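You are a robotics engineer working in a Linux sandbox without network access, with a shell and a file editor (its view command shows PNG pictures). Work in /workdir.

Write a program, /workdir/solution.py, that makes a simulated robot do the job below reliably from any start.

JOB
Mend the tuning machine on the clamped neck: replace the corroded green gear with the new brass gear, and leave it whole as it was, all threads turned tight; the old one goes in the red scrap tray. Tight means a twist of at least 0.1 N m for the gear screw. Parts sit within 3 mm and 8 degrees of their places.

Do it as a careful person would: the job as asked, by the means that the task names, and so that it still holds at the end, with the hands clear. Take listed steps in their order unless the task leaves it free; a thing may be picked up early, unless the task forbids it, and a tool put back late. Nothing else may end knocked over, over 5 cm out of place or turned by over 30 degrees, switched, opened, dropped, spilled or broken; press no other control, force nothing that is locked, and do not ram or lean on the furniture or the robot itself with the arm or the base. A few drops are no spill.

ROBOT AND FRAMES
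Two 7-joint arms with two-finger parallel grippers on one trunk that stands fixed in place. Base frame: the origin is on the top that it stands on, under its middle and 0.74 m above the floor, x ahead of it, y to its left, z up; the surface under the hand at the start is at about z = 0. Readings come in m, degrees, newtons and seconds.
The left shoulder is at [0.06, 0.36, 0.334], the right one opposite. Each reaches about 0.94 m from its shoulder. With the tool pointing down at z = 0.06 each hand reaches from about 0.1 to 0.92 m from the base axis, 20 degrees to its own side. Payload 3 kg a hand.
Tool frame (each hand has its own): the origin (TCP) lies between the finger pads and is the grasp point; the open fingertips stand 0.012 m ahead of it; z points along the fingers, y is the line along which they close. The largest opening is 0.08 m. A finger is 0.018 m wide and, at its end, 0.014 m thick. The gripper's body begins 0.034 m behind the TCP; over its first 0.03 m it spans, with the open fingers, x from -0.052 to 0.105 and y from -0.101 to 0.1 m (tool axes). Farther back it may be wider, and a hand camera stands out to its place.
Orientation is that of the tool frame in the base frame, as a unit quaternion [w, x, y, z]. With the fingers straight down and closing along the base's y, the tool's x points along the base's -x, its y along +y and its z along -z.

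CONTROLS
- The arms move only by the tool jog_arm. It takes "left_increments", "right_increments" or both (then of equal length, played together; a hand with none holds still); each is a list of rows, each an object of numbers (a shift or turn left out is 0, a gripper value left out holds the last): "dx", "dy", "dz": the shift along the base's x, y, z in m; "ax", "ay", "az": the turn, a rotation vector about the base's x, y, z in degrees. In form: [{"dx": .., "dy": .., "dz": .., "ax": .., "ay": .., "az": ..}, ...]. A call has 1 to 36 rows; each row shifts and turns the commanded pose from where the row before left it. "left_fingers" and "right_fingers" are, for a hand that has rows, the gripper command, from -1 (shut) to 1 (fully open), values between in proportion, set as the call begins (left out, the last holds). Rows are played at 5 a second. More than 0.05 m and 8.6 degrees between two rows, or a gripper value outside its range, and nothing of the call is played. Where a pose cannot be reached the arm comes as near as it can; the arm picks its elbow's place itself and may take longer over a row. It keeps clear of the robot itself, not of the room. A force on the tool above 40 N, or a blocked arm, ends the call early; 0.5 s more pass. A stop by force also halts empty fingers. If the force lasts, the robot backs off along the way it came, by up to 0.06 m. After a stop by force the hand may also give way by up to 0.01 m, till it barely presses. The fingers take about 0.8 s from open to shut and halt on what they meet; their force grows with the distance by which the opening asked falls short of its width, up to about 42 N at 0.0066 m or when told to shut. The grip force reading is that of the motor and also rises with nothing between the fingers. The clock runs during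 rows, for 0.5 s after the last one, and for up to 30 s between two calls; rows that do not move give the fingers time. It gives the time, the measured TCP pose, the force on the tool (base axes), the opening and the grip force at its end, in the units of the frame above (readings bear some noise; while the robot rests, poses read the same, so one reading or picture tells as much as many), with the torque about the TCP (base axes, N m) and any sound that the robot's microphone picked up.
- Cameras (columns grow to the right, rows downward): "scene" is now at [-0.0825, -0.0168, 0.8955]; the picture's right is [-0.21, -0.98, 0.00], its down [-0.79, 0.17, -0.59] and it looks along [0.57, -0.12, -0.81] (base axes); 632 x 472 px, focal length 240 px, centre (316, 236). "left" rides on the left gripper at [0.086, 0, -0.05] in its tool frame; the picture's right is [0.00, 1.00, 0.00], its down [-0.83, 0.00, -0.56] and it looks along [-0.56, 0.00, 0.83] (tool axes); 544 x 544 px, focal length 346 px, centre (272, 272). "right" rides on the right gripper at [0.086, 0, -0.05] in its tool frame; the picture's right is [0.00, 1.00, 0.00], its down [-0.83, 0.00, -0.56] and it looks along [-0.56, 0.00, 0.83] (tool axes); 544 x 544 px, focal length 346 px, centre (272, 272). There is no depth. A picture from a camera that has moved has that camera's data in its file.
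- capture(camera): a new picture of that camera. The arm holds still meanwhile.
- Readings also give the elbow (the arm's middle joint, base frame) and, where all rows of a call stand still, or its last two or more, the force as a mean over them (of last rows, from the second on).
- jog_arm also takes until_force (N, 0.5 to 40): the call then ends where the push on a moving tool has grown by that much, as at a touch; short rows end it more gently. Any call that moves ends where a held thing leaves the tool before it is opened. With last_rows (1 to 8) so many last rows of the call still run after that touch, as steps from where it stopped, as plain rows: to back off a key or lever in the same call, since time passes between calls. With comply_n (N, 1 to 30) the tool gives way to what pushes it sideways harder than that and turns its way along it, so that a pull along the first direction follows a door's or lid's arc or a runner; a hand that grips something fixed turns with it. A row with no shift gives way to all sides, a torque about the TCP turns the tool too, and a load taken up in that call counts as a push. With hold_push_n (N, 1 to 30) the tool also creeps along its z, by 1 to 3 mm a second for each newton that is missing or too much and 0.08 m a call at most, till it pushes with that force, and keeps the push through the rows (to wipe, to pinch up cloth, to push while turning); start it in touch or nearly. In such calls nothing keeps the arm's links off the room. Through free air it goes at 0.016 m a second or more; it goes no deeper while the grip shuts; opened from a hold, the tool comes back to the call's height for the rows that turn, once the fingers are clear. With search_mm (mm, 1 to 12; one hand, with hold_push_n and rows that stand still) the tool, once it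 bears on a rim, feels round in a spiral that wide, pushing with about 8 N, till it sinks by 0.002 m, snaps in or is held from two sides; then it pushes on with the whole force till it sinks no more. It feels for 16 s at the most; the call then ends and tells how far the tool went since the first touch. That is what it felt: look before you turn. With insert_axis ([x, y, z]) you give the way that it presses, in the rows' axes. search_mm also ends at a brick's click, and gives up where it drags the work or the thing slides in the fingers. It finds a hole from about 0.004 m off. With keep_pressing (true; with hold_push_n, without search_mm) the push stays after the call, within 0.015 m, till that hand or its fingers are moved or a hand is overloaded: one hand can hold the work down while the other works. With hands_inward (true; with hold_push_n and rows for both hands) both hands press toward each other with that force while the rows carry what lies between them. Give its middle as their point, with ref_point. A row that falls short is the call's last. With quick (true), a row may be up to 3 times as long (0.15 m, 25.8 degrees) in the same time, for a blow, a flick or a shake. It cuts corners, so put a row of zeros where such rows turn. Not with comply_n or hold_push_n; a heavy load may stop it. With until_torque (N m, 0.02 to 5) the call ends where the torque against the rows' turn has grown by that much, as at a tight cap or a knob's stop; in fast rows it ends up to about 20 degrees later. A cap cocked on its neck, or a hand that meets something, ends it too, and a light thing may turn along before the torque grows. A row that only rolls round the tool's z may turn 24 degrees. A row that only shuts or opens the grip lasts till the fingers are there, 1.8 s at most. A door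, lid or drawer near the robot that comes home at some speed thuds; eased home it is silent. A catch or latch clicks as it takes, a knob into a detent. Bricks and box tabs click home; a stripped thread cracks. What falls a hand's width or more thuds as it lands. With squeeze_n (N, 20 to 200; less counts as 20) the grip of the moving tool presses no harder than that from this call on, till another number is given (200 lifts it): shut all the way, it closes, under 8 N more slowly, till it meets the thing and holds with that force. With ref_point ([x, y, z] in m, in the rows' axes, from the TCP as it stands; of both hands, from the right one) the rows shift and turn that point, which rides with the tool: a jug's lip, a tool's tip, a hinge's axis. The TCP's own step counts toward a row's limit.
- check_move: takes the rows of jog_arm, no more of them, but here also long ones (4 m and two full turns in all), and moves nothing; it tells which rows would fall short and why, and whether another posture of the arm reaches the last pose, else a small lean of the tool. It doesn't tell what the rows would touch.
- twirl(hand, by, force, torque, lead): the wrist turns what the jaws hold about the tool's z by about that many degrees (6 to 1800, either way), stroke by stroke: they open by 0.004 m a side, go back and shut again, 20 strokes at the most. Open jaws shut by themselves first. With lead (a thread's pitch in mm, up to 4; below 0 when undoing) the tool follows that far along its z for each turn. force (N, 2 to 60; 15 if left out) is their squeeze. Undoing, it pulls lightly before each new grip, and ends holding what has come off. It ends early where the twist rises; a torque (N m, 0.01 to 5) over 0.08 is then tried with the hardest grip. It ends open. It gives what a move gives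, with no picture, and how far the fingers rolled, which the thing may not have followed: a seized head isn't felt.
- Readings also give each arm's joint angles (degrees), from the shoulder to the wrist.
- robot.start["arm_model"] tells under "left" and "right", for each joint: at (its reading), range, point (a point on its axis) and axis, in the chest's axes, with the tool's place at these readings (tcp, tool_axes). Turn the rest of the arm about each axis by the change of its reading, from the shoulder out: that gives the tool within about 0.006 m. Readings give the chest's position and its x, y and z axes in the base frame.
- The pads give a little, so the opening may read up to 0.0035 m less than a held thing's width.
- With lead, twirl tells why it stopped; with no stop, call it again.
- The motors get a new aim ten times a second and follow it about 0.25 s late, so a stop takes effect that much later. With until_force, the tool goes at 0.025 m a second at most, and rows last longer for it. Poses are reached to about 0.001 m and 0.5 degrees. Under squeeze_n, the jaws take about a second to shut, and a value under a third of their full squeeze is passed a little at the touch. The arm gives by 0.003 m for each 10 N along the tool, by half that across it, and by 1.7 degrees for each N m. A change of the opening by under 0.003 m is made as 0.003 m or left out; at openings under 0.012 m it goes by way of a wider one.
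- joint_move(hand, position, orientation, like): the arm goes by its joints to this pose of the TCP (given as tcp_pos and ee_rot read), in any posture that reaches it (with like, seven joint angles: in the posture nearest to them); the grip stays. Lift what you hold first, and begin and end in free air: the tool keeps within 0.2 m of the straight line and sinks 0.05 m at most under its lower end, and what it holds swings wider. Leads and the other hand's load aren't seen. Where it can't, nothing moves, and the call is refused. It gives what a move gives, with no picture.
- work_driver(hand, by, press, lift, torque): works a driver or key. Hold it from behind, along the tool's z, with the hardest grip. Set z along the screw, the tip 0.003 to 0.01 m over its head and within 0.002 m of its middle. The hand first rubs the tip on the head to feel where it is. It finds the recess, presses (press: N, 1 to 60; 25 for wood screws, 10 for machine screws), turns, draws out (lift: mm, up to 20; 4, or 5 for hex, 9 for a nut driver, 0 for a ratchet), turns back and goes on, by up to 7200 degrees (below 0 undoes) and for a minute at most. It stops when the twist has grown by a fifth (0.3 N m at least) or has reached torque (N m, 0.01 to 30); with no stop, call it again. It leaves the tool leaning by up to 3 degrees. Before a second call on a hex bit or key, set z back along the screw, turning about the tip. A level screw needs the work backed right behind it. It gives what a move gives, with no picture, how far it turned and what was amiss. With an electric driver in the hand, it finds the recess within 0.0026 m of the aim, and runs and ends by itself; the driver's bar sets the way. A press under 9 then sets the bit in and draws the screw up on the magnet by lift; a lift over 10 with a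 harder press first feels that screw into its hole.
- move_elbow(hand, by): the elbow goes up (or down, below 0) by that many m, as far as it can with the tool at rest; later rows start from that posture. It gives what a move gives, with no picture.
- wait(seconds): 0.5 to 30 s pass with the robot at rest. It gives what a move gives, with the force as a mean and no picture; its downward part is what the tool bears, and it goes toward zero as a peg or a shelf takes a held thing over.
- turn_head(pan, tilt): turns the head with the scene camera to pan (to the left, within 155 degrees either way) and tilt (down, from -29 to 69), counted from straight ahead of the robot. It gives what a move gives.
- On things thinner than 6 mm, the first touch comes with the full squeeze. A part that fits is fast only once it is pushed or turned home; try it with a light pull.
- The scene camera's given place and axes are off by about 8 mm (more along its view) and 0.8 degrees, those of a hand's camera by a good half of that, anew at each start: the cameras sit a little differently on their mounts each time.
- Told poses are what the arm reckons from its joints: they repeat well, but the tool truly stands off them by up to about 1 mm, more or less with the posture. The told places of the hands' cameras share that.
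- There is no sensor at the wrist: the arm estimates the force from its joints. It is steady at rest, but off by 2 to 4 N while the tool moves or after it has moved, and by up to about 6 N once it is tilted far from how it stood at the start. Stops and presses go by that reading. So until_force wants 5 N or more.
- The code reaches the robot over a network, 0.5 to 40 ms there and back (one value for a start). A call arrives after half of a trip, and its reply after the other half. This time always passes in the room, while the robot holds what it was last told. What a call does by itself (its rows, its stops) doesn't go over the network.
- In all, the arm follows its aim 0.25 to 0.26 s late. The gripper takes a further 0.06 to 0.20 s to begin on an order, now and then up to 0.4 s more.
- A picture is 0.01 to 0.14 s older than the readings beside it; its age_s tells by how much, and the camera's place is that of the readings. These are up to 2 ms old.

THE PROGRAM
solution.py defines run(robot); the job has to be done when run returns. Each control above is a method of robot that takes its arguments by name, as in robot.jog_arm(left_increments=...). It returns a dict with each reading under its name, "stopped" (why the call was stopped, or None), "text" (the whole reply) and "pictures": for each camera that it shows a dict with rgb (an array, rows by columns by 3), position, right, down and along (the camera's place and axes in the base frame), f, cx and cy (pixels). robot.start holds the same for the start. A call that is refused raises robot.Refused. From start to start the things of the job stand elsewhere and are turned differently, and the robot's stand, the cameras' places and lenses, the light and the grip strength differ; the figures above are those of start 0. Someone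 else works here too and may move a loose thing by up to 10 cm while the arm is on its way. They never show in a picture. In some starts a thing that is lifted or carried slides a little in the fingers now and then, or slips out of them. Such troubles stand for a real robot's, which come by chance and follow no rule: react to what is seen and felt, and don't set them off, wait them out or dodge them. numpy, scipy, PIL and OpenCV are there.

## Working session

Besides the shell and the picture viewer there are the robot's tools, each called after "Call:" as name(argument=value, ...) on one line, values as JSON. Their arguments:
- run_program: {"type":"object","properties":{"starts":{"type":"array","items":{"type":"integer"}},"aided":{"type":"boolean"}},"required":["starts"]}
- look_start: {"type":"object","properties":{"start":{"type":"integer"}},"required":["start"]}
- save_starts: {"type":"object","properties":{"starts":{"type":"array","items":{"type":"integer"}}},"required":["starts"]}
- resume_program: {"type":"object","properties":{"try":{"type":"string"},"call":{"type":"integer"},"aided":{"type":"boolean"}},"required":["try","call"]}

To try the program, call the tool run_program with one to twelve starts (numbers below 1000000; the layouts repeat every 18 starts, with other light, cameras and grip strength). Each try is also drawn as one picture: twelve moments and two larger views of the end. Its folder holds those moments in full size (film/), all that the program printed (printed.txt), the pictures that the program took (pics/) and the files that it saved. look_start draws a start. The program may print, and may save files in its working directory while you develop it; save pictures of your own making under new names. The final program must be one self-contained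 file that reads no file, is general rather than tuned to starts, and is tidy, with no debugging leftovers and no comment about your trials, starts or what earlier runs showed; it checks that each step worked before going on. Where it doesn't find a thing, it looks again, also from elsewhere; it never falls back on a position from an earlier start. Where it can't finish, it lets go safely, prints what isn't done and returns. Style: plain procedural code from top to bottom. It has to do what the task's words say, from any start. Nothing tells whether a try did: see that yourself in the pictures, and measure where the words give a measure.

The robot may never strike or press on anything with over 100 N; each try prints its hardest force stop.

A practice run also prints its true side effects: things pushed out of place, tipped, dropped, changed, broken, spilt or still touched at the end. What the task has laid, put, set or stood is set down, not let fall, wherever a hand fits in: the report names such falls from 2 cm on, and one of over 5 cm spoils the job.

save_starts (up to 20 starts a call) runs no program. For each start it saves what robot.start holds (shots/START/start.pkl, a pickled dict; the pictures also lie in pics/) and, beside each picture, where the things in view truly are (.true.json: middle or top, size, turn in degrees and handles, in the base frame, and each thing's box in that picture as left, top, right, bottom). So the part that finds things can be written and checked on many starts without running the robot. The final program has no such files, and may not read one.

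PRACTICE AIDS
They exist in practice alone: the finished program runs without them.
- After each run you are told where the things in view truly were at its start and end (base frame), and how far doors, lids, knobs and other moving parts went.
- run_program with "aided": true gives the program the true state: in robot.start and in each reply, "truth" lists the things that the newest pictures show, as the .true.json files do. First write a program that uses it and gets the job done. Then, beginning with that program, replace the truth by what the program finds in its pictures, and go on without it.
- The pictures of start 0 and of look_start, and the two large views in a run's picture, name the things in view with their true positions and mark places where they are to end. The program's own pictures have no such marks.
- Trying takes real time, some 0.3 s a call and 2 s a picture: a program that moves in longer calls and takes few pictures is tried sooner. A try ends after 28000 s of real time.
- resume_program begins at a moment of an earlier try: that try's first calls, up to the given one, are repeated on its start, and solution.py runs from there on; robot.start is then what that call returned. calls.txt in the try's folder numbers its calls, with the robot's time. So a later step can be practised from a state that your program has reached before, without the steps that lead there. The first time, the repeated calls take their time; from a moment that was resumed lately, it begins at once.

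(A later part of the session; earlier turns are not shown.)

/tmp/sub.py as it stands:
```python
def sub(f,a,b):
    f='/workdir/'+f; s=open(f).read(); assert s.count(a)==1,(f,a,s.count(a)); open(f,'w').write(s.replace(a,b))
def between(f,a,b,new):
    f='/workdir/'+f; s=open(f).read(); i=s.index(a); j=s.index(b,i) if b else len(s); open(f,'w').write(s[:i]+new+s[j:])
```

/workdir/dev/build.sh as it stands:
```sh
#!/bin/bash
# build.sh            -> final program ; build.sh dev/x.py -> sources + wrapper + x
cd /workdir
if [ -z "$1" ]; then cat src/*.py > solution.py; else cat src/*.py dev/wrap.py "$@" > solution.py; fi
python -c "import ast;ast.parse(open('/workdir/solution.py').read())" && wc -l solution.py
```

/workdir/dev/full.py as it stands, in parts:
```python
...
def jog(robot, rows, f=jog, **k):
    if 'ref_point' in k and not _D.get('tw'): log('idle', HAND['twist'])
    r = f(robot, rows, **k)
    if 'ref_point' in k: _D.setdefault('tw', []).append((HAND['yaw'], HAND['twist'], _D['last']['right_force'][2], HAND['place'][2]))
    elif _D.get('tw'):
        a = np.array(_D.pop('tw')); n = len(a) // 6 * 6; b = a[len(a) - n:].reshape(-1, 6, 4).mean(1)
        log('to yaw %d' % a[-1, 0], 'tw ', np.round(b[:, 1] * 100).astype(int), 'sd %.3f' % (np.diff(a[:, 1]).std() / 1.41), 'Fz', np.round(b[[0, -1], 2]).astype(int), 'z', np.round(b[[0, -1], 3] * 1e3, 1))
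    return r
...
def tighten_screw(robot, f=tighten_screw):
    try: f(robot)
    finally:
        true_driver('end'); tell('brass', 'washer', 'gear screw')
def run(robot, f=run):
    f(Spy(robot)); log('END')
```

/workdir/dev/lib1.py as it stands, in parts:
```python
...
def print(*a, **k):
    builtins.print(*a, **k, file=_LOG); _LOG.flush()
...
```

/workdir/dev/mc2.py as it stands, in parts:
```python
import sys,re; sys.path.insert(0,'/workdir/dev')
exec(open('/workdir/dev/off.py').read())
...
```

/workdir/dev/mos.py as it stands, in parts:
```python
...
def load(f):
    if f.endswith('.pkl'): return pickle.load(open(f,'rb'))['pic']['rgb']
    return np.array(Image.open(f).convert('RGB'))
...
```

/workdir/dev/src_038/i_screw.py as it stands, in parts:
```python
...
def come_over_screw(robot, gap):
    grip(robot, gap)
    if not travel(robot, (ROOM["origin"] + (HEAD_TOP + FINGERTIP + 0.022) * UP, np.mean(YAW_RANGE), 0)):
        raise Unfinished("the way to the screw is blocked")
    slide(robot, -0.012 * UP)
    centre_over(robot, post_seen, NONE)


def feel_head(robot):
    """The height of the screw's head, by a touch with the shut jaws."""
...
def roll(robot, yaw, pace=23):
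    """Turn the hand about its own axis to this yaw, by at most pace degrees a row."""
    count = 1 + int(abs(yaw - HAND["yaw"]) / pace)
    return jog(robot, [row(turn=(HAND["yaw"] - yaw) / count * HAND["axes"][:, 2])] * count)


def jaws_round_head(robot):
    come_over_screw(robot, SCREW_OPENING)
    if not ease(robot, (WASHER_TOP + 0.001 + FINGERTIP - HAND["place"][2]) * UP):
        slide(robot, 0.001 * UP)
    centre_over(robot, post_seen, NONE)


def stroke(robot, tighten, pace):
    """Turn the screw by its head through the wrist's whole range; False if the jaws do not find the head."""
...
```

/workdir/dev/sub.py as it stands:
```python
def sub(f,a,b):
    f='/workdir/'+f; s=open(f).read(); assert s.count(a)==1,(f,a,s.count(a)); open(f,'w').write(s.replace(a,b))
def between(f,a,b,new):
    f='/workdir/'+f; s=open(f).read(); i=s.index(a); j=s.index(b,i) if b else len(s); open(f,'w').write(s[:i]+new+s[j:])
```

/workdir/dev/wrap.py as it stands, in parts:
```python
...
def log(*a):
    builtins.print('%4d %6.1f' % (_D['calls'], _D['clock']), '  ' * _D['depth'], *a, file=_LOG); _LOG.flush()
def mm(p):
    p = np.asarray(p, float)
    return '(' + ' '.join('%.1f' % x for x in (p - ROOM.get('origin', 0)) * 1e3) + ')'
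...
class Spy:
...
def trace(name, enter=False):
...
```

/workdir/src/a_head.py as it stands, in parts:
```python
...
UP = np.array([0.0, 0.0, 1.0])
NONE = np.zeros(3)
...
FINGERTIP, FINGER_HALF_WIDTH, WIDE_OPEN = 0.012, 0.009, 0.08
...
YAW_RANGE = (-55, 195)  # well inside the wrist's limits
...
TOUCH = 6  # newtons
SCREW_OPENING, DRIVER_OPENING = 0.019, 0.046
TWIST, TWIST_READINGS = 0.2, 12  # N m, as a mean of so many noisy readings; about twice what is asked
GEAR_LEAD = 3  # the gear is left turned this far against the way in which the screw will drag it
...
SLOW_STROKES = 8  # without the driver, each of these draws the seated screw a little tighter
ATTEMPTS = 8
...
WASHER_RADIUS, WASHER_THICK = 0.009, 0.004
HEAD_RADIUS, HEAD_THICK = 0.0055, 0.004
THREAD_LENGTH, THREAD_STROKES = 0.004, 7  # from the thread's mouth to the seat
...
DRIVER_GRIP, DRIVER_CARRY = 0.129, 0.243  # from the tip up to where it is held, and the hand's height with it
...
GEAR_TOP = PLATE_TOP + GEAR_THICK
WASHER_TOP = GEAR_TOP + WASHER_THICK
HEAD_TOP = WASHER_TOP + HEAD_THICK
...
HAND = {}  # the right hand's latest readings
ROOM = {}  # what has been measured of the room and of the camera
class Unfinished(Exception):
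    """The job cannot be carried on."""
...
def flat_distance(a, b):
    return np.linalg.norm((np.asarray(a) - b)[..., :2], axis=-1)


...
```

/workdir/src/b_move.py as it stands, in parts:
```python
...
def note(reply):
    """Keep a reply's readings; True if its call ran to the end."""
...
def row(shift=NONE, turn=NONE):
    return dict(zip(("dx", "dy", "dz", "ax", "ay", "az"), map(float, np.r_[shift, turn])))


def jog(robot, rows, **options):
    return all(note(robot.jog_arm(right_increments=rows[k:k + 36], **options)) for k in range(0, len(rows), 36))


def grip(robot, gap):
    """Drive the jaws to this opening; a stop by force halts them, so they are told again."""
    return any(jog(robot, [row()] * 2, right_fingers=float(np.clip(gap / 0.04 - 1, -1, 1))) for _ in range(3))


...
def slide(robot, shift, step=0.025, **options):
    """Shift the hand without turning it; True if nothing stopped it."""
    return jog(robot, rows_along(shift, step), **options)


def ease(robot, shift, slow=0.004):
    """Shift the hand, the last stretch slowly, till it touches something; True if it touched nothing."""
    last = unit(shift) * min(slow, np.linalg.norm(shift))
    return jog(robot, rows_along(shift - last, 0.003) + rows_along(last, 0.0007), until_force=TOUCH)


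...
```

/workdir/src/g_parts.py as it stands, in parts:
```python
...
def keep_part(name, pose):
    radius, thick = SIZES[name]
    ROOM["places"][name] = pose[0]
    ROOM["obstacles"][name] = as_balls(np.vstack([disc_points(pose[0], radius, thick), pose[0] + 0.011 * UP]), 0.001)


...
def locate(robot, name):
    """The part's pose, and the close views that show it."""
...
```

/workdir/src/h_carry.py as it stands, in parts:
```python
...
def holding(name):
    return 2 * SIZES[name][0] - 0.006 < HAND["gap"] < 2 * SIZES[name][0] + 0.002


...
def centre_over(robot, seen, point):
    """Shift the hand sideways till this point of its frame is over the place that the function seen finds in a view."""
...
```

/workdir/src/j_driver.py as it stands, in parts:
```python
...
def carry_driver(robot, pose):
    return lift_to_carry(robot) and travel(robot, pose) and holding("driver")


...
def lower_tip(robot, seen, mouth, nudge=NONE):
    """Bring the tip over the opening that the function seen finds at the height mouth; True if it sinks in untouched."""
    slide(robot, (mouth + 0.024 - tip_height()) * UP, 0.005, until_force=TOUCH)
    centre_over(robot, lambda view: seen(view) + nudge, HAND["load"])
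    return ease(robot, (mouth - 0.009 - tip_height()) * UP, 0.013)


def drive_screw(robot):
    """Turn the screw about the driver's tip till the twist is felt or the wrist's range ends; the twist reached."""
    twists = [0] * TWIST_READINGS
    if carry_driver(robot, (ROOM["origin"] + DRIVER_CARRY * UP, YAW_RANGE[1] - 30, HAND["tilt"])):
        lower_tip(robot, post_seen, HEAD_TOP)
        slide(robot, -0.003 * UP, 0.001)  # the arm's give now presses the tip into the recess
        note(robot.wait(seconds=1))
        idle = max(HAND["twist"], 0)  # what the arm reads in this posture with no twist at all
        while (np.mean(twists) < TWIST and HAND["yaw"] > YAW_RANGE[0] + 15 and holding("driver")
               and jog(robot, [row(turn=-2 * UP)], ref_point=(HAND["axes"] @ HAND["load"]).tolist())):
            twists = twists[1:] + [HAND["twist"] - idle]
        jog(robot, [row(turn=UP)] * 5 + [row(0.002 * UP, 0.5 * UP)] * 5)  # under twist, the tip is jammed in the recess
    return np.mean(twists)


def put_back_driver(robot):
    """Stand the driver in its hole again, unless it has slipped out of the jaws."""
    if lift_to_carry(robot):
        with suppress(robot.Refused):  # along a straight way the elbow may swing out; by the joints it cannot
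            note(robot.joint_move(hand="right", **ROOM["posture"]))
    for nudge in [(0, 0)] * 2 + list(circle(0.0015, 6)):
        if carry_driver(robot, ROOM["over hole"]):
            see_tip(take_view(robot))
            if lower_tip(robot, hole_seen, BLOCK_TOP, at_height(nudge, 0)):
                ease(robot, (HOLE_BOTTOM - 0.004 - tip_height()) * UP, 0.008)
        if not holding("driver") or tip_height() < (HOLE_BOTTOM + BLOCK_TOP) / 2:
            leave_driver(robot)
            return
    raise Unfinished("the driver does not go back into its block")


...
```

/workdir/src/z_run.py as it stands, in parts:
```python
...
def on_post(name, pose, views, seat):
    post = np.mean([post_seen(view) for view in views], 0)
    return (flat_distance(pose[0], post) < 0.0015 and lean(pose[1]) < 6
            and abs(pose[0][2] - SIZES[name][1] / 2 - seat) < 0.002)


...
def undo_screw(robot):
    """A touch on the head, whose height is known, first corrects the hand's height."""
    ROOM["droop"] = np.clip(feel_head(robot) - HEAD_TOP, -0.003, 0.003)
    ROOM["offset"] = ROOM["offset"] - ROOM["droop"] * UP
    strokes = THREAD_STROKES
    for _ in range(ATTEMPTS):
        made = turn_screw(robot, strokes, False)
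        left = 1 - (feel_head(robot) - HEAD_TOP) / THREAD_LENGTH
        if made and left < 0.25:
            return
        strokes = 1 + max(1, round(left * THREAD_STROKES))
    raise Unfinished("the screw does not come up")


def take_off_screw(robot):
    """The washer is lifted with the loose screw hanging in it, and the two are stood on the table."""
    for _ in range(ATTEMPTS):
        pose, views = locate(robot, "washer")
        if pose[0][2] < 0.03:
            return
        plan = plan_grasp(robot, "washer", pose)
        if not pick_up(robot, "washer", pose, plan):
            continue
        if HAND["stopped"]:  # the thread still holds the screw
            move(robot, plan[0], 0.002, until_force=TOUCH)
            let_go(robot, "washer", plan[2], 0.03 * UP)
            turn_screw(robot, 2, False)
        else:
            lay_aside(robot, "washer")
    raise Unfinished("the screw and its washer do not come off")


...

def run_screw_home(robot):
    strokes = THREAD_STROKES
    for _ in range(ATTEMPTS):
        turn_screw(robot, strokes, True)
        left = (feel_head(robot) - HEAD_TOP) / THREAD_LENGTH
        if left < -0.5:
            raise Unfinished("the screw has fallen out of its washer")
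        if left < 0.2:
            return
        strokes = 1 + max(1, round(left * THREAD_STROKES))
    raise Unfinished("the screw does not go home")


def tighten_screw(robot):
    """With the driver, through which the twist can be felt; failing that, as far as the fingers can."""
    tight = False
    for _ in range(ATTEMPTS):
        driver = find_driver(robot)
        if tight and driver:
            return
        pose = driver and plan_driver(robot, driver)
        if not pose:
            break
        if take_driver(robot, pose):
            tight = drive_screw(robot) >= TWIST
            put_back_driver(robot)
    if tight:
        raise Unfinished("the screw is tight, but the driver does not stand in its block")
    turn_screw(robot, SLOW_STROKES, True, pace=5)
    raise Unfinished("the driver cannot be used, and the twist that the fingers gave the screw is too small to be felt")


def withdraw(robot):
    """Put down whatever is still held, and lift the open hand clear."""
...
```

```bash
cd /workdir && cut -c1-170 runs/045_start61/log.txt
```

```text
   1  426.2  (0.3 -0.2 86.7) yaw 70 gap 0.0192 [-2.1, -1.2, 2.9] 0.0 [('(-0.7 -0.3 75.0)', 163.0), ('(-0.7 0.7 72.0)', -156.0)]
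   4  429.8  GRIP 37.3
   4  429.8  (1.2 0.2 87.1) yaw 195 gap 0.0096 [1.3, 0.2, 1.4] 37.3 [('(-0.7 -0.3 75.0)', -70.0), ('(-0.7 -1.3 72.0)', 152.0)]
   7  434.9  (-0.1 0.3 86.3) yaw -55 gap 0.0188 [-0.8, 0.3, 1.3] 0.2 [('(-0.7 -0.3 74.0)', 40.0), ('(-0.7 -1.3 72.0)', 152.0)]
  10  439.6  (0.9 0.2 86.7) yaw 195 gap 0.0096 [0.0, -0.8, 2.8] 37.9 [('(-0.7 -0.3 74.0)', 39.0), ('(0.3 -0.3 72.0)', 164.0)]
  13  445.1  (-0.5 0.6 85.9) yaw -55 gap 0.0192 [-0.3, 1.4, 0.0] 0.1 [('(-0.7 -0.3 73.0)', 148.0), ('(0.3 -0.3 72.0)', 164.0)]
  16  449.8  (0.7 0.0 86.7) yaw 195 gap 0.0096 [0.3, -0.8, 1.6] 38.0 [('(-0.7 -0.3 73.0)', 147.0), ('(-0.7 0.7 72.0)', 163.0)]
  19  455.0  (-0.4 0.3 86.1) yaw -55 gap 0.0196 [-1.1, 1.3, 0.3] 0.0 [('(-0.7 -0.3 72.0)', -102.0), ('(-0.7 0.7 72.0)', 162.0)]
  22  459.6  (0.9 0.4 86.8) yaw 195 gap 0.0096 [0.1, -0.5, 1.0] 37.7 [('(-0.7 -0.3 72.0)', -101.0), ('(-0.7 -1.3 72.0)', 160.0)]
  25  464.2  (0.2 0.2 86.1) yaw -55 gap 0.0192 [-1.9, 0.6, 3.7] 0.1 [('(-0.7 -0.3 72.0)', 12.0), ('(-1.7 -1.3 72.0)', 159.0)]
  28  468.8  (0.1 0.0 86.6) yaw 195 gap 0.0096 [-0.8, 0.1, 0.4] 38.4 [('(-0.7 -0.3 72.0)', 12.0), ('(0.3 -1.3 72.0)', 169.0)]
  31  473.4  (0.1 -0.2 84.9) yaw -55 gap 0.0192 [-1.6, 0.6, -1.3] 0.2 [('(-0.7 -0.3 71.0)', 145.0), ('(0.3 -1.3 72.0)', 168.0)]
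  34  478.1  (0.5 0.2 86.5) yaw 195 gap 0.0096 [0.8, 1.1, 2.8] 37.8 [('(-0.7 -0.3 71.0)', 145.0), ('(0.3 -1.3 72.0)', 168.0)]
  37  482.9  (0.3 0.6 85.3) yaw -55 gap 0.0196 [-0.7, -1.1, 0.9] 0.0 [('(-0.7 -0.3 71.0)', 106.0), ('(0.3 -1.3 72.0)', 166.0)]
  40  487.7  (0.7 0.3 86.6) yaw 195 gap 0.0092 [-2.7, 2.2, 3.0] 38.1 [('(-0.7 -0.3 71.0)', 106.0), ('(0.3 -1.3 72.0)', 166.0)]
  43  492.5  (0.1 0.5 85.3) yaw -55 gap 0.0188 [-2.0, -0.6, 0.8] 0.1 [('(-0.7 -0.3 71.0)', 105.0), ('(0.3 -1.3 72.0)', 166.0)]
  46  494.0     TRUE thick gear washer (0.3 -1.3 72.0) 166.0 0
  46  494.0     TRUE gear screw (-0.7 -0.3 71.0) 105.0 0
```

```bash
cd /workdir && cp -r src dev/src_043 && python - <<'EOF'
import sys; sys.path.insert(0,'dev')
from sub import sub, between
between('src/i_screw.py', 'def jaws_round_head', None, '''def stroke(robot, tighten, follow, pace):
    """Turn the screw by its head through the wrist's whole range; False if the jaws do not find the head."""
    start, end = YAW_RANGE[::-1] if tighten else YAW_RANGE
    roll(robot, start)
    grip(robot, 0)
    held = 2 * HEAD_RADIUS - 0.004 < HAND["gap"] < 2 * HEAD_RADIUS + 0.001
    turned_through = held and slide(robot, follow * UP) and roll(robot, end, pace)
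    grip(robot, SCREW_OPENING)
    return turned_through


def turn_screw(robot, raised, strokes, tighten, pace=23):
    """Turn a screw that stands raised this far above its seat; True if all the strokes were made.

    The fingertips go up or down with the head and stay off the washer, whose edge they could catch.
    """
    come_over_screw(robot, SCREW_OPENING)
    heights = np.maximum(raised + np.arange(strokes + 1) * THREAD_LENGTH / THREAD_STROKES * (-1 if tighten else 1), 0)
    if not ease(robot, (HEAD_TOP + heights[0] - HEAD_GRIP + FINGERTIP - HAND["place"][2]) * UP):
        slide(robot, 0.0015 * UP)
    centre_over(robot, post_seen, NONE)
    made = all(stroke(robot, tighten, follow, pace) for follow in np.diff(heights))
    roll(robot, np.mean(YAW_RANGE))
    slide(robot, 0.025 * UP)
    return made
''')
sub('src/a_head.py', 'SCREW_OPENING, DRIVER_OPENING = 0.019, 0.046\n', "SCREW_OPENING, DRIVER_OPENING = 0.016, 0.046\nHEAD_GRIP = 0.0023  # how far the fingertips reach down the side of the screw's head\n")
between('src/z_run.py', '    strokes = THREAD_STROKES\n    for _ in range(ATTEMPTS):\n        made', 'def take_off_screw', '''    raised, strokes = 0, THREAD_STROKES
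    for _ in range(ATTEMPTS):
        made = turn_screw(robot, raised, strokes, False)
        raised = feel_head(robot) - HEAD_TOP
        if made and raised > 0.75 * THREAD_LENGTH:
            return
        strokes = 1 + max(1, round((1 - raised / THREAD_LENGTH) * THREAD_STROKES))
    raise Unfinished("the screw does not come up")


''')
sub('src/z_run.py', 'turn_screw(robot, 2, False)', 'turn_screw(robot, 0.75 * THREAD_LENGTH, 2, False)')
between('src/z_run.py', 'def run_screw_home', 'def tighten_screw', '''def run_screw_home(robot):
    raised, strokes = THREAD_LENGTH, THREAD_STROKES
    for _ in range(ATTEMPTS):
        turn_screw(robot, raised, strokes, True)
        raised = feel_head(robot) - HEAD_TOP
        if raised < -0.5 * THREAD_LENGTH:
            raise Unfinished("the screw has fallen out of its washer")
        if raised < 0.2 * THREAD_LENGTH:
            break
        strokes = 1 + max(1, round(raised / THREAD_LENGTH * THREAD_STROKES))
    else:
        raise Unfinished("the screw does not go home")
    if not on_post("washer", *locate(robot, "washer"), GEAR_TOP):
        raise Unfinished("the washer has come out from under the screw")


''')
sub('src/z_run.py', 'turn_screw(robot, SLOW_STROKES, True, pace=5)', 'turn_screw(robot, 0, SLOW_STROKES, True, pace=5)')
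between('src/j_driver.py', 'def drive_screw', 'def put_back_driver', '''def turn_driver(robot):
    """Turn the driver a little about its tip; the twist that the arm then reads."""
    jog(robot, [row(turn=-2 * UP)], ref_point=(HAND["axes"] @ HAND["load"]).tolist())
    return HAND["twist"]


def drive_screw(robot):
    """Turn the screw till the twist is felt or the wrist's range ends; the twist reached."""
    twists = [0] * TWIST_READINGS
    if carry_driver(robot, (ROOM["origin"] + DRIVER_CARRY * UP, YAW_RANGE[1] - 30, HAND["tilt"])):
        idle = np.mean([turn_driver(robot) for _ in twists])  # the reading in free air is not quite nought
        lower_tip(robot, post_seen, HEAD_TOP)
        slide(robot, -0.003 * UP, 0.001)  # the arm's give now presses the tip into the recess
        while np.mean(twists) < TWIST and HAND["yaw"] > YAW_RANGE[0] + 15 and holding("driver") and not HAND["stopped"]:
            twists = twists[1:] + [turn_driver(robot) - idle]
        jog(robot, [row(turn=UP)] * 5 + [row(0.002 * UP, 0.5 * UP)] * 5)  # under twist, the tip is jammed in the recess
    return np.mean(twists)


''')
EOF
grep -n "def on_post" -A4 src/z_run.py; grep -c "" runs/*/log.txt | wc -l; grep -H -E "pick_up  -> False|set_down  -> False|put_on_post  -> False|leaves the tool|left the" runs/0[2-4]*/log.txt | cut -c1-150 | tail -40
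```

```text
4:def on_post(name, pose, views, seat):
5-    post = np.mean([post_seen(view) for view in views], 0)
6-    return (flat_distance(pose[0], post) < 0.0015 and lean(pose[1]) < 6
7-            and abs(pose[0][2] - SIZES[name][1] / 2 - seat) < 0.002)
8-
157
runs/020_start2/log.txt: 270  365.8    < pick_up  -> False
runs/021_start15/log.txt: 259  312.8    < pick_up  -> False
runs/021_start8/log.txt: 284  364.4      STOP stopped in row 1 (right hand): the held thing left the tool; the commanded pose is now the measured one 
runs/021_start8/log.txt: 284  364.4    < put_on_post  -> False
runs/021_start8/log.txt: 303  390.1      STOP stopped in row 6 (right hand): the held thing left the tool; the commanded pose is now the measured one 
runs/021_start8/log.txt: 303  390.1    < pick_up  -> False
runs/022_start24/log.txt: 258  334.4    < pick_up  -> False
runs/028_start6/log.txt:  16  575.1  STOP stopped in row 1 (right hand): the held thing left the tool; the commanded pose is now the measured one (0.4
runs/028_start6/log.txt:  43  596.8  STOP stopped in row 1 (right hand): the held thing left the tool; the commanded pose is now the measured one (-0.
runs/028_start6/log.txt:  67  617.6  STOP stopped in row 1 (right hand): the held thing left the tool; the commanded pose is now the measured one (0.6
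runs/029_start20/log.txt:  52   67.6  STOP stopped in row 11 (right hand): the held thing left the tool; the commanded pose is now the measured one (-
runs/029_start22/log.txt: 128  163.5  STOP stopped in row 13 (right hand): the held thing left the tool; the commanded pose is now the measured one (-
runs/029_start3/log.txt: 128  158.6  STOP stopped in row 12 (right hand): the held thing left the tool; the commanded pose is now the measured one (-3
runs/029_start8/log.txt:  14   18.1  STOP stopped in row 11 (right hand): the held thing left the tool; the commanded pose is now the measured one (-3
runs/038_start51/log.txt: 283  338.1      STOP stopped in row 9 (right hand): the held thing left the tool; the commanded pose is now the measured one
runs/038_start51/log.txt: 283  338.1    < pick_up  -> False
runs/040_start3/log.txt: 122  134.5  STOP stopped in row 1 (right hand): the held thing left the tool; the commanded pose is now the measured one (-22
runs/040_start44/log.txt: 192  247.2      STOP stopped in row 9 (right hand): the held thing left the tool; the commanded pose is now the measured one
runs/040_start44/log.txt: 196  252.6  < pick_up  -> False
runs/040_start45/log.txt: 219  297.9  < pick_up  -> False
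runs/040_start45/log.txt: 390  551.5  < pick_up  -> False
runs/040_start45/log.txt: 548  801.1  < pick_up  -> False
runs/040_start54/log.txt: 219  297.9  < pick_up  -> False
runs/040_start54/log.txt: 366  521.6  < pick_up  -> False
runs/041_start26/log.txt: 208  287.5  < pick_up  -> False
runs/041_start47/log.txt: 212  288.8  < pick_up  -> False
runs/041_start47/log.txt: 367  528.2  < pick_up  -> False
runs/041_start54/log.txt: 225  300.6  < pick_up  -> False
runs/041_start6/log.txt: 225  300.8  < pick_up  -> False
runs/043_start56/log.txt: 217  281.7      STOP stopped in row 8 (right hand): the held thing left the tool; the commanded pose is now the measured one
runs/043_start56/log.txt: 217  281.7    < set_down  -> False
runs/043_start63/log.txt: 265  329.4      STOP stopped in row 9 (right hand): the held thing left the tool; the commanded pose is now the measured one
runs/043_start63/log.txt: 265  329.4    < pick_up  -> False
runs/043_start8/log.txt: 259  320.5      STOP stopped in row 8 (right hand): the held thing left the tool; the commanded pose is now the measured one 
runs/043_start8/log.txt: 259  320.5    < pick_up  -> False
```

```bash
cd /workdir && python - <<'EOF'
import glob,re
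for f in sorted(glob.glob('runs/0[1-4]*/log.txt')):
    L=open(f).read().splitlines(); last=''
    for l in L:
        m=re.search(r'> (pick_up|take_driver) +(\w+ ?\w*)?',l)
        if m: last=m.group(0)
        if 'held thing left' in l: print(f[5:-8], l[:11], last, l[l.find('measured one')+12:][:70])
EOF
python - <<'EOF'
import sys; sys.path.insert(0,'/workdir/dev')
from sub import sub
sub('src/z_run.py','''    if not on_post("washer", *locate(robot, "washer"), GEAR_TOP):''','''    if flat_distance(locate(robot, "washer")[0][0], ROOM["origin"]) > WASHER_RADIUS / 2:''')
EOF
```

```text
012_start1 stopped sto  
015_start1 stopped sto  
015_start1 stopped sto  
015_start1 stopped sto  
015_start1 stopped sto  
015_start1 stopped sto  
015_start1 stopped sto  
015_start14 stopped sto  
015_start14 stopped sto  
015_start14 stopped sto  
015_start14 stopped sto  
015_start14 stopped sto  
015_start14 stopped sto  
015_start14 stopped sto  
015_start14 stopped sto  
015_start3 stopped sto  
015_start3 stopped sto  
015_start3 stopped sto  
015_start3 stopped sto  
015_start3 stopped sto  
015_start5 stopped sto  
015_start5 stopped sto  
016_start20 stopped sto  
019_start1  277  328.4 > pick_up  new gear  (-130.2 99.4 98.3) [0.4, -0.8, 0.8] 0.0
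019_start1  295  350.4 > pick_up  new gear  (-110.6 85.2 97.9) [-1.0, -0.8, 0.7] 0.0
021_start8  284  364.4 > pick_up  new gear  (-207.2 18.9 99.4) [-1.0, 1.4, -0.7] 0.0
021_start8  303  390.1 > pick_up  new gear  (-214.7 19.8 34.7) [-1.3, 1.3, -0.7] 0.0
028_start6   16  575.1   (0.4 0.4 92.8) [-0.8, -1.8, -0.2] 0.0
028_start6   43  596.8   (-0.3 0.4 92.7) [-1.1, -2.1, 0.2] 0.0
028_start6   67  617.6   (0.6 -0.2 93.2) [-0.5, -2.9, -0.3] 0.0
029_start20   52   67.6   (-334.4 -89.1 178.8) [-1.2, 1.4, -0.3] 0.0
029_start22  128  163.5   (-335.3 -92.0 184.8) [-1.2, 0.9, 0.9] 0.0
029_start3  128  158.6   (-333.8 -88.7 183.6) [0.3, 0.4, -1.0] 0.0
029_start8   14   18.1   (-334.8 -91.3 179.4) [-0.7, 2.4, 0.0] 0.0
038_start51  283  338.1 > pick_up  new gear  (-129.5 21.2 48.9) [-1.2, 1.2, -0.8] 0.0
040_start3  122  134.5   (-222.9 -92.4 217.2) [-0.5, -2.0, -0.1] 0.0
040_start44  192  247.2 > pick_up  new gear  (-124.7 -34.1 242.0) [-1.3, 1.6, 1.6] 0.0
043_start56  217  281.7 > pick_up  old gear  (-58.6 -26.8 102.7) [0.9, -1.1, 0.4] 0.0
043_start63  265  329.4 > pick_up  new gear  (-91.0 64.7 51.3) [-2.0, -1.8, 0.4] 0.0
043_start8  259  320.5 > pick_up  new gear  (-102.3 -81.7 39.2) [1.0, 0.4, -0.6] 0.0
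```

```bash
cd /workdir && grep -E "> undo_screw|< undo_screw|feel_head" runs/043_start60/log.txt | head; cat > dev/s2.py <<'EOF'
def run(robot):
    robot = Spy(robot)
    ROOM.update(pickle.load(open('/workdir/runs/043_start60/room.pkl', 'rb'))); HAND['part'] = None
    ROOM['offset'] = ROOM['offset'] + ROOM['droop'] * UP; ROOM['droop'] = 0
    note(robot.start)
    def jog2(robot, rows, f=jog, **k):
        r = f(robot, rows, **k); T = _D['truth']; L = _D['last']
        if 'right_fingers' in k or not r:
          log(mm(HAND['place']), 'yaw %.0f gap %.4f' % (HAND['yaw'], HAND['gap']), L['right_force'], L['right_grasp_force'],
            [(mm(T[n]['centre']), T[n]['yaw']) for n in ('gear screw', 'thick gear washer') if n in T])
        return r
    globals()['jog'] = jog2
    trace('turn_screw', True); trace('feel_head')
    undo_screw(robot)
    run_screw_home(robot)
HEAD_GRIP = 0.0013
EOF
dev/build.sh dev/s2.py
```

```text
  71   82.4  > undo_screw 
  86  100.4    = feel_head  -> 0.07892
 147  189.1    = feel_head  -> 0.082
 147  189.1  < undo_screw  -> None
 449  598.5    = feel_head  -> 0.078
1529 solution.py
```

Call:
resume_program(try="043_start60", call=71, aided=true)

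```text
start 60: the program ran to its end; ended at 399 s after 260 calls; force stops 1, the hardest at 40 N; side effects: none; picture: runs/046_start60/film.png
truly, at the start (base frame, m): new brass gear middle [0.505, -0.35, 0.004], turned -76.0 degrees; thick gear washer middle [0.579, -0.255, 0.072], turned 180.0 degrees; gear screw middle [0.579, -0.255, 0.071], turned 180.0 degrees; corroded green gear middle [0.579, -0.255, 0.066], turned 180.0 degrees; tray top [0.502, -0.21, 0.004], turned -56.0 degrees; leaflet middle [0.348, -0.589, 0.133], turned 174.0 degrees; red scrap tray middle [0.502, -0.21, 0.011], turned -56.0 degrees; green cross screwdriver middle [0.244, -0.346, 0.082], turned 180.0 degrees
truly, at the end (base frame, m): new brass gear middle [0.505, -0.35, 0.004], turned -76.0 degrees; thick gear washer middle [0.579, -0.255, 0.072], turned -180.0 degrees; gear screw middle [0.579, -0.255, 0.071], turned 5.0 degrees; corroded green gear middle [0.579, -0.255, 0.066], turned -180.0 degrees; tray top [0.502, -0.21, 0.004], turned -56.0 degrees; red scrap tray middle [0.502, -0.21, 0.011], turned -56.0 degrees; green cross screwdriver middle [0.244, -0.346, 0.082], turned 180.0 degrees; leaflet middle [0.348, -0.589, 0.133], turned 174.0 degrees
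```

```bash
cd /workdir && cut -c1-150 runs/046_start60/log.txt | sed 's/stopped in.*as far along as/TOUCH/'
```

```text
   1   84.2    (-84.6 -94.9 93.6) yaw -0 gap 0.0000 [0.3, 1.2, -1.6] 15.8 [('(0.8 0.0 71.0)', 180.0), ('(0.8 0.0 72.0)', 180.0)]
  12   96.5    STOP stopped in row 19 (right hand): the force on the tool changed by as much as was asked; the commanded pose now lies on the row's li
  12   96.5    (0.2 0.8 91.0) yaw 70 gap 0.0000 [0.3, -0.8, -0.6] 15.9 [('(0.8 0.0 71.0)', 180.0), ('(0.8 0.0 72.0)', 180.0)]
  14   98.3  = feel_head  -> 0.07902
  14   98.3  > turn_screw  0 7 False
  15   99.4    (0.4 0.6 99.4) yaw 70 gap 0.0159 [1.6, 0.6, -0.4] 0.0 [('(0.8 0.0 71.0)', 180.0), ('(0.8 0.0 72.0)', 180.0)]
  32  113.0    GRIP 20.9
  32  113.0    (-0.5 0.2 88.4) yaw -55 gap 0.0093 [-1.0, -1.0, -1.1] 20.9 [('(0.8 0.0 71.0)', -180.0), ('(0.8 0.0 72.0)', -180.0)]
  34  115.5    STOP stopped in row 2 (right hand): the held thing left the tool; the commanded pose is now the measured one (-0.6 0.4 89.9) [1.9, 1.5,
  34  115.5    (-0.6 0.4 89.9) yaw -31 gap 0.0000 [1.9, 1.5, -1.0] 16.8 [('(0.8 0.0 71.0)', -179.0), ('(0.8 0.0 72.0)', -180.0)]
  35  117.3    (-0.4 0.4 88.6) yaw -31 gap 0.0159 [2.1, 1.5, 0.1] 0.2 [('(0.8 0.0 71.0)', -179.0), ('(0.8 0.0 72.0)', -180.0)]
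  37  119.5  < turn_screw  -> False
  38  120.7    (-0.6 -0.1 114.2) yaw 70 gap 0.0000 [0.0, 0.5, -0.8] 16.7 [('(0.8 0.0 71.0)', -179.0), ('(0.8 0.0 72.0)', -180.0)]
  50  131.9    STOP stopped in row 20 (right hand): the force on the tool changed by as much as was asked; the commanded pose now lies on the row's li
  50  131.9    (-0.7 0.4 89.8) yaw 70 gap 0.0000 [0.8, -1.2, 1.3] 16.7 [('(0.8 0.0 71.0)', -179.0), ('(0.8 0.0 72.0)', -180.0)]
  52  133.6  = feel_head  -> 0.0778
  52  133.6  > turn_screw  -0.0002 8 False
  53  134.9    (-1.1 0.4 99.4) yaw 70 gap 0.0159 [1.7, -0.7, -0.7] 0.1 [('(0.8 0.0 71.0)', -179.0), ('(0.8 0.0 72.0)', -180.0)]
  77  153.2    (-0.3 0.1 88.6) yaw -55 gap 0.0093 [1.0, 0.1, 0.5] 20.9 [('(0.8 0.0 71.0)', -179.0), ('(0.8 0.0 72.0)', -179.0)]
  79  156.5    ELBOW [0.2621, -0.419, 0.5841] [-30.5, 27.9, 39.4, 129.8, -34.7, 32.0, -120.9] [(-0.3 0.1 88.6), -54.92, -0.1994]
  79  156.5    STOP stopped in row 11 (right hand): the force on the tool passed its limit at 40 N (the readings are from after the stop); the command
  79  156.5    (0.5 -0.2 89.8) yaw 156 gap 0.0000 [0.6, -1.3, -0.7] 16.7 [('(0.8 0.0 71.0)', -148.0), ('(0.8 0.0 72.0)', -179.0)]
  80  157.6    (0.5 -0.2 89.8) yaw 156 gap 0.0159 [0.7, -1.2, -1.0] 0.2 [('(0.8 0.0 71.0)', -148.0), ('(0.8 0.0 72.0)', -179.0)]
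  82  159.6  < turn_screw  -> False
  83  160.9    (0.3 -0.8 115.3) yaw 70 gap 0.0000 [2.1, -0.7, -1.0] 16.0 [('(0.8 0.0 71.0)', -148.0), ('(0.8 0.0 72.0)', -179.0)]
  88  167.7    STOP stopped in row 19 (right hand): the force on the tool changed by as much as was asked; the commanded pose now lies on the row's li
  88  167.7    (-0.2 0.6 89.8) yaw 70 gap 0.0000 [0.9, -0.1, 1.3] 16.2 [('(0.8 0.0 71.0)', -148.0), ('(0.8 0.0 72.0)', -179.0)]
  90  169.4  = feel_head  -> 0.0778
  90  169.4  > turn_screw  -0.0002 8 False
  91  170.8    (-0.4 0.6 99.4) yaw 70 gap 0.0159 [0.0, -0.1, -1.3] 0.2 [('(0.8 0.0 71.0)', -148.0), ('(0.8 0.0 72.0)', -179.0)]
 101  180.2    (-0.3 0.2 88.0) yaw -55 gap 0.0096 [-0.3, -1.6, 0.0] 20.8 [('(0.8 0.0 71.0)', -148.0), ('(0.8 0.0 72.0)', -179.0)]
 103  183.6    ELBOW [0.266, -0.437, 0.5751] [-35.8, 30.8, 44.9, 128.8, -40.1, 35.3, -156.4] [(-0.3 0.2 88.0), -55.44, -0.01032]
 104  184.7    (-0.1 0.2 88.9) yaw 195 gap 0.0157 [0.4, -1.7, -0.4] 0.1 [('(0.8 0.0 72.0)', 101.0), ('(0.8 0.0 72.0)', -178.0)]
 106  188.5    (0.0 -0.5 88.3) yaw -55 gap 0.0093 [-1.1, -3.5, -1.2] 21.3 [('(0.8 0.0 72.0)', 101.0), ('(0.8 0.0 72.0)', -178.0)]
 109  193.6    (-0.4 -0.0 89.0) yaw 195 gap 0.0162 [0.2, -1.6, -0.6] 0.0 [('(0.8 0.0 73.0)', -9.0), ('(0.8 0.0 72.0)', -178.0)]
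 111  197.4    (0.2 -0.4 88.8) yaw -56 gap 0.0093 [0.2, -0.6, -1.3] 20.9 [('(0.8 0.0 73.0)', -9.0), ('(0.8 0.0 72.0)', -178.0)]
 114  202.0    (0.1 0.3 89.4) yaw 195 gap 0.0165 [2.3, -2.0, -0.7] 0.2 [('(0.8 0.0 73.0)', -118.0), ('(0.8 0.0 72.0)', -178.0)]
 116  205.8    (0.1 0.1 89.9) yaw -55 gap 0.0093 [-2.0, -1.6, 0.0] 20.6 [('(0.8 0.0 73.0)', -118.0), ('(0.8 0.0 72.0)', -178.0)]
 119  210.3    (0.0 0.3 90.6) yaw 195 gap 0.0162 [1.5, -1.3, -0.7] 0.1 [('(0.8 0.0 74.0)', 129.0), ('(0.8 0.0 72.0)', -178.0)]
 121  214.5    (0.2 -0.0 89.9) yaw -55 gap 0.0096 [-2.2, -1.5, -1.4] 20.8 [('(0.8 0.0 74.0)', 129.0), ('(0.8 0.0 72.0)', -178.0)]
 124  220.5    (-0.1 0.3 90.2) yaw 195 gap 0.0157 [0.4, -1.3, -2.4] 0.0 [('(0.8 0.0 75.0)', 16.0), ('(0.8 0.0 72.0)', -178.0)]
 126  224.5    (0.0 0.2 90.5) yaw -55 gap 0.0093 [1.1, -1.2, -0.2] 21.2 [('(0.8 0.0 75.0)', 15.0), ('(0.8 0.0 72.0)', -178.0)]
 129  231.1    (0.6 0.3 91.0) yaw 195 gap 0.0162 [-0.5, -3.0, -1.7] 0.1 [('(0.8 0.0 75.0)', -100.0), ('(0.8 0.0 72.0)', -178.0)]
 131  234.9    (0.3 0.3 91.1) yaw -55 gap 0.0093 [0.6, -2.0, -0.8] 20.8 [('(0.8 0.0 75.0)', -100.0), ('(0.8 0.0 72.0)', -178.0)]
 134  239.4    (0.2 0.2 92.4) yaw 195 gap 0.0165 [1.9, -1.8, -1.1] 0.0 [('(0.8 0.0 75.0)', 151.0), ('(0.8 0.0 72.0)', -178.0)]
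 136  243.2    (0.6 0.1 92.2) yaw -55 gap 0.0093 [0.0, -0.3, -0.9] 21.1 [('(0.8 0.0 75.0)', 152.0), ('(0.8 0.0 72.0)', -178.0)]
 139  248.1    (0.1 0.3 92.9) yaw 195 gap 0.0162 [2.0, -0.5, -0.8] 0.2 [('(0.8 0.0 75.0)', 42.0), ('(0.8 0.0 72.0)', -178.0)]
 141  250.5  < turn_screw  -> True
 142  251.6    (0.2 -0.0 117.1) yaw 70 gap 0.0000 [1.3, -1.4, -2.1] 15.3 [('(0.8 0.0 75.0)', 42.0), ('(0.8 0.0 72.0)', -178.0)]
 147  258.2    STOP stopped in row 18 (right hand): the force on the tool changed by as much as was asked; the commanded pose now lies on the row's li
 147  258.2    (0.6 0.4 93.8) yaw 70 gap 0.0000 [1.1, -1.2, -1.2] 15.8 [('(0.8 0.0 75.0)', 42.0), ('(0.8 0.0 72.0)', -178.0)]
 149  259.9  = feel_head  -> 0.0818
 149  259.9  > turn_screw  0.004 7 True
 150  261.0    (-0.1 -0.0 104.1) yaw 70 gap 0.0159 [1.0, -0.7, -0.7] 0.1 [('(0.8 0.0 75.0)', 42.0), ('(0.8 0.0 72.0)', -178.0)]
 175  279.5    (0.4 0.1 92.9) yaw 195 gap 0.0093 [1.3, -0.7, 0.0] 21.1 [('(0.8 0.0 76.0)', 42.0), ('(0.8 0.0 72.0)', -178.0)]
 178  284.0    (0.1 0.6 92.3) yaw -55 gap 0.0162 [1.8, -1.3, 0.4] 0.0 [('(0.8 0.0 75.0)', 151.0), ('(0.8 0.0 72.0)', -178.0)]
 180  288.0    (0.3 0.2 93.2) yaw 195 gap 0.0000 [1.0, -2.4, 0.0] 15.3 [('(0.8 0.0 75.0)', 150.0), ('(0.8 0.0 72.0)', -178.0)]
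 181  289.3    (0.1 0.1 92.1) yaw 195 gap 0.0159 [2.8, -1.7, -1.9] 0.1 [('(0.8 0.0 75.0)', 146.0), ('(0.8 0.0 72.0)', -178.0)]
 183  291.8  < turn_screw  -> False
 184  292.9    (0.1 -0.0 116.9) yaw 70 gap 0.0000 [1.7, -1.1, -2.2] 17.2 [('(0.8 0.0 75.0)', 146.0), ('(0.8 0.0 72.0)', -178.0)]
 189  298.8    STOP stopped in row 15 (right hand): the force on the tool changed by as much as was asked; the commanded pose now lies on the row's li
 189  298.8    (0.1 0.6 93.3) yaw 70 gap 0.0000 [0.9, -1.1, 1.0] 16.6 [('(0.8 0.0 75.0)', 146.0), ('(0.8 0.0 72.0)', -178.0)]
 191  300.5  = feel_head  -> 0.0813
 191  300.5  > turn_screw  0.0033 7 True
 192  301.8    (-0.1 0.2 102.8) yaw 70 gap 0.0159 [1.2, -0.9, -2.9] 0.0 [('(0.8 0.0 75.0)', 146.0), ('(0.8 0.0 72.0)', -178.0)]
 206  313.7    (0.0 -0.1 92.0) yaw 195 gap 0.0093 [1.9, -1.5, -1.0] 21.0 [('(0.8 0.0 75.0)', 131.0), ('(0.8 0.0 72.0)', -178.0)]
 209  320.2    (-0.4 0.1 91.6) yaw -55 gap 0.0162 [2.4, -0.3, -1.2] 0.1 [('(0.8 0.0 74.0)', -119.0), ('(0.8 0.0 72.0)', -178.0)]
 211  324.2    (0.2 0.1 91.7) yaw 195 gap 0.0093 [0.3, -2.4, 1.0] 20.8 [('(0.8 0.0 74.0)', -119.0), ('(0.8 0.0 72.0)', -178.0)]
 214  330.1    (-0.5 -0.1 90.9) yaw -55 gap 0.0162 [0.3, -0.2, -0.9] 0.0 [('(0.8 0.0 73.0)', 10.0), ('(0.8 0.0 72.0)', -178.0)]
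 216  333.9    (-0.2 -0.2 90.8) yaw 195 gap 0.0096 [0.9, -2.1, -1.6] 21.1 [('(0.8 0.0 73.0)', 11.0), ('(0.8 0.0 72.0)', -178.0)]
 219  339.9    (-0.3 -0.3 90.1) yaw -55 gap 0.0157 [1.0, -0.2, -1.3] 0.2 [('(0.8 0.0 73.0)', 124.0), ('(0.8 0.0 72.0)', -178.0)]
 221  343.7    (-0.4 -0.3 89.8) yaw 195 gap 0.0093 [2.3, -2.5, -2.4] 21.0 [('(0.8 0.0 73.0)', 130.0), ('(0.8 0.0 72.0)', -178.0)]
 224  349.8    (-0.1 -0.4 89.7) yaw -55 gap 0.0162 [0.9, -0.2, -2.5] 0.0 [('(0.8 0.0 72.0)', -119.0), ('(0.8 0.0 72.0)', -178.0)]
 226  353.6    (-0.4 -0.4 89.7) yaw 195 gap 0.0093 [0.5, -0.4, -1.6] 20.6 [('(0.8 0.0 72.0)', -119.0), ('(0.8 0.0 72.0)', -178.0)]
 229  359.6    (-0.4 0.4 89.3) yaw -55 gap 0.0165 [0.7, -0.9, -1.0] 0.1 [('(0.8 0.0 71.0)', 28.0), ('(0.8 0.0 72.0)', -179.0)]
 231  363.6    (-0.3 -0.2 88.6) yaw 195 gap 0.0093 [1.3, -2.5, -1.5] 21.0 [('(0.8 0.0 71.0)', 28.0), ('(0.8 0.0 72.0)', -179.0)]
 234  368.1    (-0.6 0.2 88.7) yaw -55 gap 0.0162 [0.2, 0.7, -1.5] 0.0 [('(0.8 0.0 71.0)', 8.0), ('(0.8 0.0 72.0)', -179.0)]
 236  371.9    (-0.1 -0.2 88.7) yaw 195 gap 0.0093 [1.5, -3.0, -1.9] 21.4 [('(0.8 0.0 71.0)', 8.0), ('(0.8 0.0 72.0)', -179.0)]
 238  375.3    STOP stopped in row 9 (right hand): the held thing left the tool; the commanded pose is now the measured one (0.0 -0.1 89.9) [1.3, -1.5
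 238  375.3    (0.0 -0.1 89.9) yaw 13 gap 0.0000 [1.3, -1.5, -1.0] 14.9 [('(0.8 0.0 71.0)', 5.0), ('(0.8 0.0 72.0)', -180.0)]
 239  376.4    (0.0 -0.1 89.9) yaw 13 gap 0.0159 [1.3, -2.1, -1.6] 0.0 [('(0.8 0.0 71.0)', 5.0), ('(0.8 0.0 72.0)', -180.0)]
 241  378.2  < turn_screw  -> False
 242  379.3    (-0.1 -0.0 114.9) yaw 70 gap 0.0000 [2.0, -2.0, -1.4] 16.7 [('(0.8 0.0 71.0)', 5.0), ('(0.8 0.0 72.0)', -180.0)]
 247  386.7    STOP stopped in row 21 (right hand): the force on the tool changed by as much as was asked; the commanded pose now lies on the row's li
 247  386.7    (0.4 -0.4 89.9) yaw 70 gap 0.0000 [0.7, -0.6, 0.1] 16.6 [('(0.8 0.0 71.0)', 5.0), ('(0.8 0.0 72.0)', -180.0)]
 249  388.4  = feel_head  -> 0.0779
 250  390.1  (0.3 0.6 99.7) yaw 70 gap 0.0800 [0.8, -2.5, -2.1] 0.0 [('(0.8 0.0 71.0)', 5.0), ('(0.8 0.0 72.0)', -180.0)]
```

```bash
cd /workdir && sed -i 's/^HEAD_GRIP = 0.0023/HEAD_GRIP = 0.0028/' src/a_head.py && python - <<'EOF'
s=open('dev/full.py').read()
s=s.replace("    if 'ref_point' in k and not _D.get('tw'): log('idle', HAND['twist'])\n","")
open('dev/full.py','w').write(s)
open('dev/s3.py','w').write(s[:s.index('def run(robot, f=run)')]+'''
def run(robot):
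    robot = Spy(robot)
    ROOM.update(pickle.load(open('/workdir/runs/043_start61/room.pkl', 'rb'))); HAND['part'] = None
    note(robot.start); keep_part("washer", (ROOM["origin"] + (WASHER_TOP - WASHER_THICK / 2) * UP, np.eye(3)))
    run_screw_home(robot); tighten_screw(robot); withdraw(robot)
''')
EOF
dev/build.sh dev/s3.py
```

```text
1561 solution.py
```

Call:
resume_program(try="043_start61", call=317, aided=true)

```text
start 61: the program ran to its end; ended at 629 s after 176 calls; force stops 0; side effects: none; picture: runs/047_start61/film.png
truly, at the start (base frame, m): new brass gear middle [0.428, 0.011, 0.004], turned 40.0 degrees; thick gear washer middle [0.629, -0.055, 0.072], turned 180.0 degrees; gear screw middle [0.629, -0.055, 0.071], turned 180.0 degrees; corroded green gear middle [0.629, -0.055, 0.066], turned 180.0 degrees; tray top [0.55, -0.005, 0.004], turned 96.0 degrees; green cross screwdriver middle [0.294, -0.146, 0.082], turned 180.0 degrees; leaflet middle [0.388, -0.391, 0.133], turned -179.0 degrees; red scrap tray middle [0.55, -0.005, 0.011], turned 96.0 degrees
truly, at the end (base frame, m): thick gear washer middle [0.629, -0.054, 0.072], turned -162.0 degrees; corroded green gear middle [0.54, 0.005, 0.008], turned 75.0 degrees; tray top [0.55, -0.005, 0.004], turned 96.0 degrees; green cross screwdriver middle [0.293, -0.145, 0.082], turned 180.0 degrees; leaflet middle [0.388, -0.391, 0.133], turned -179.0 degrees; red scrap tray middle [0.55, -0.005, 0.011], turned 96.0 degrees
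```

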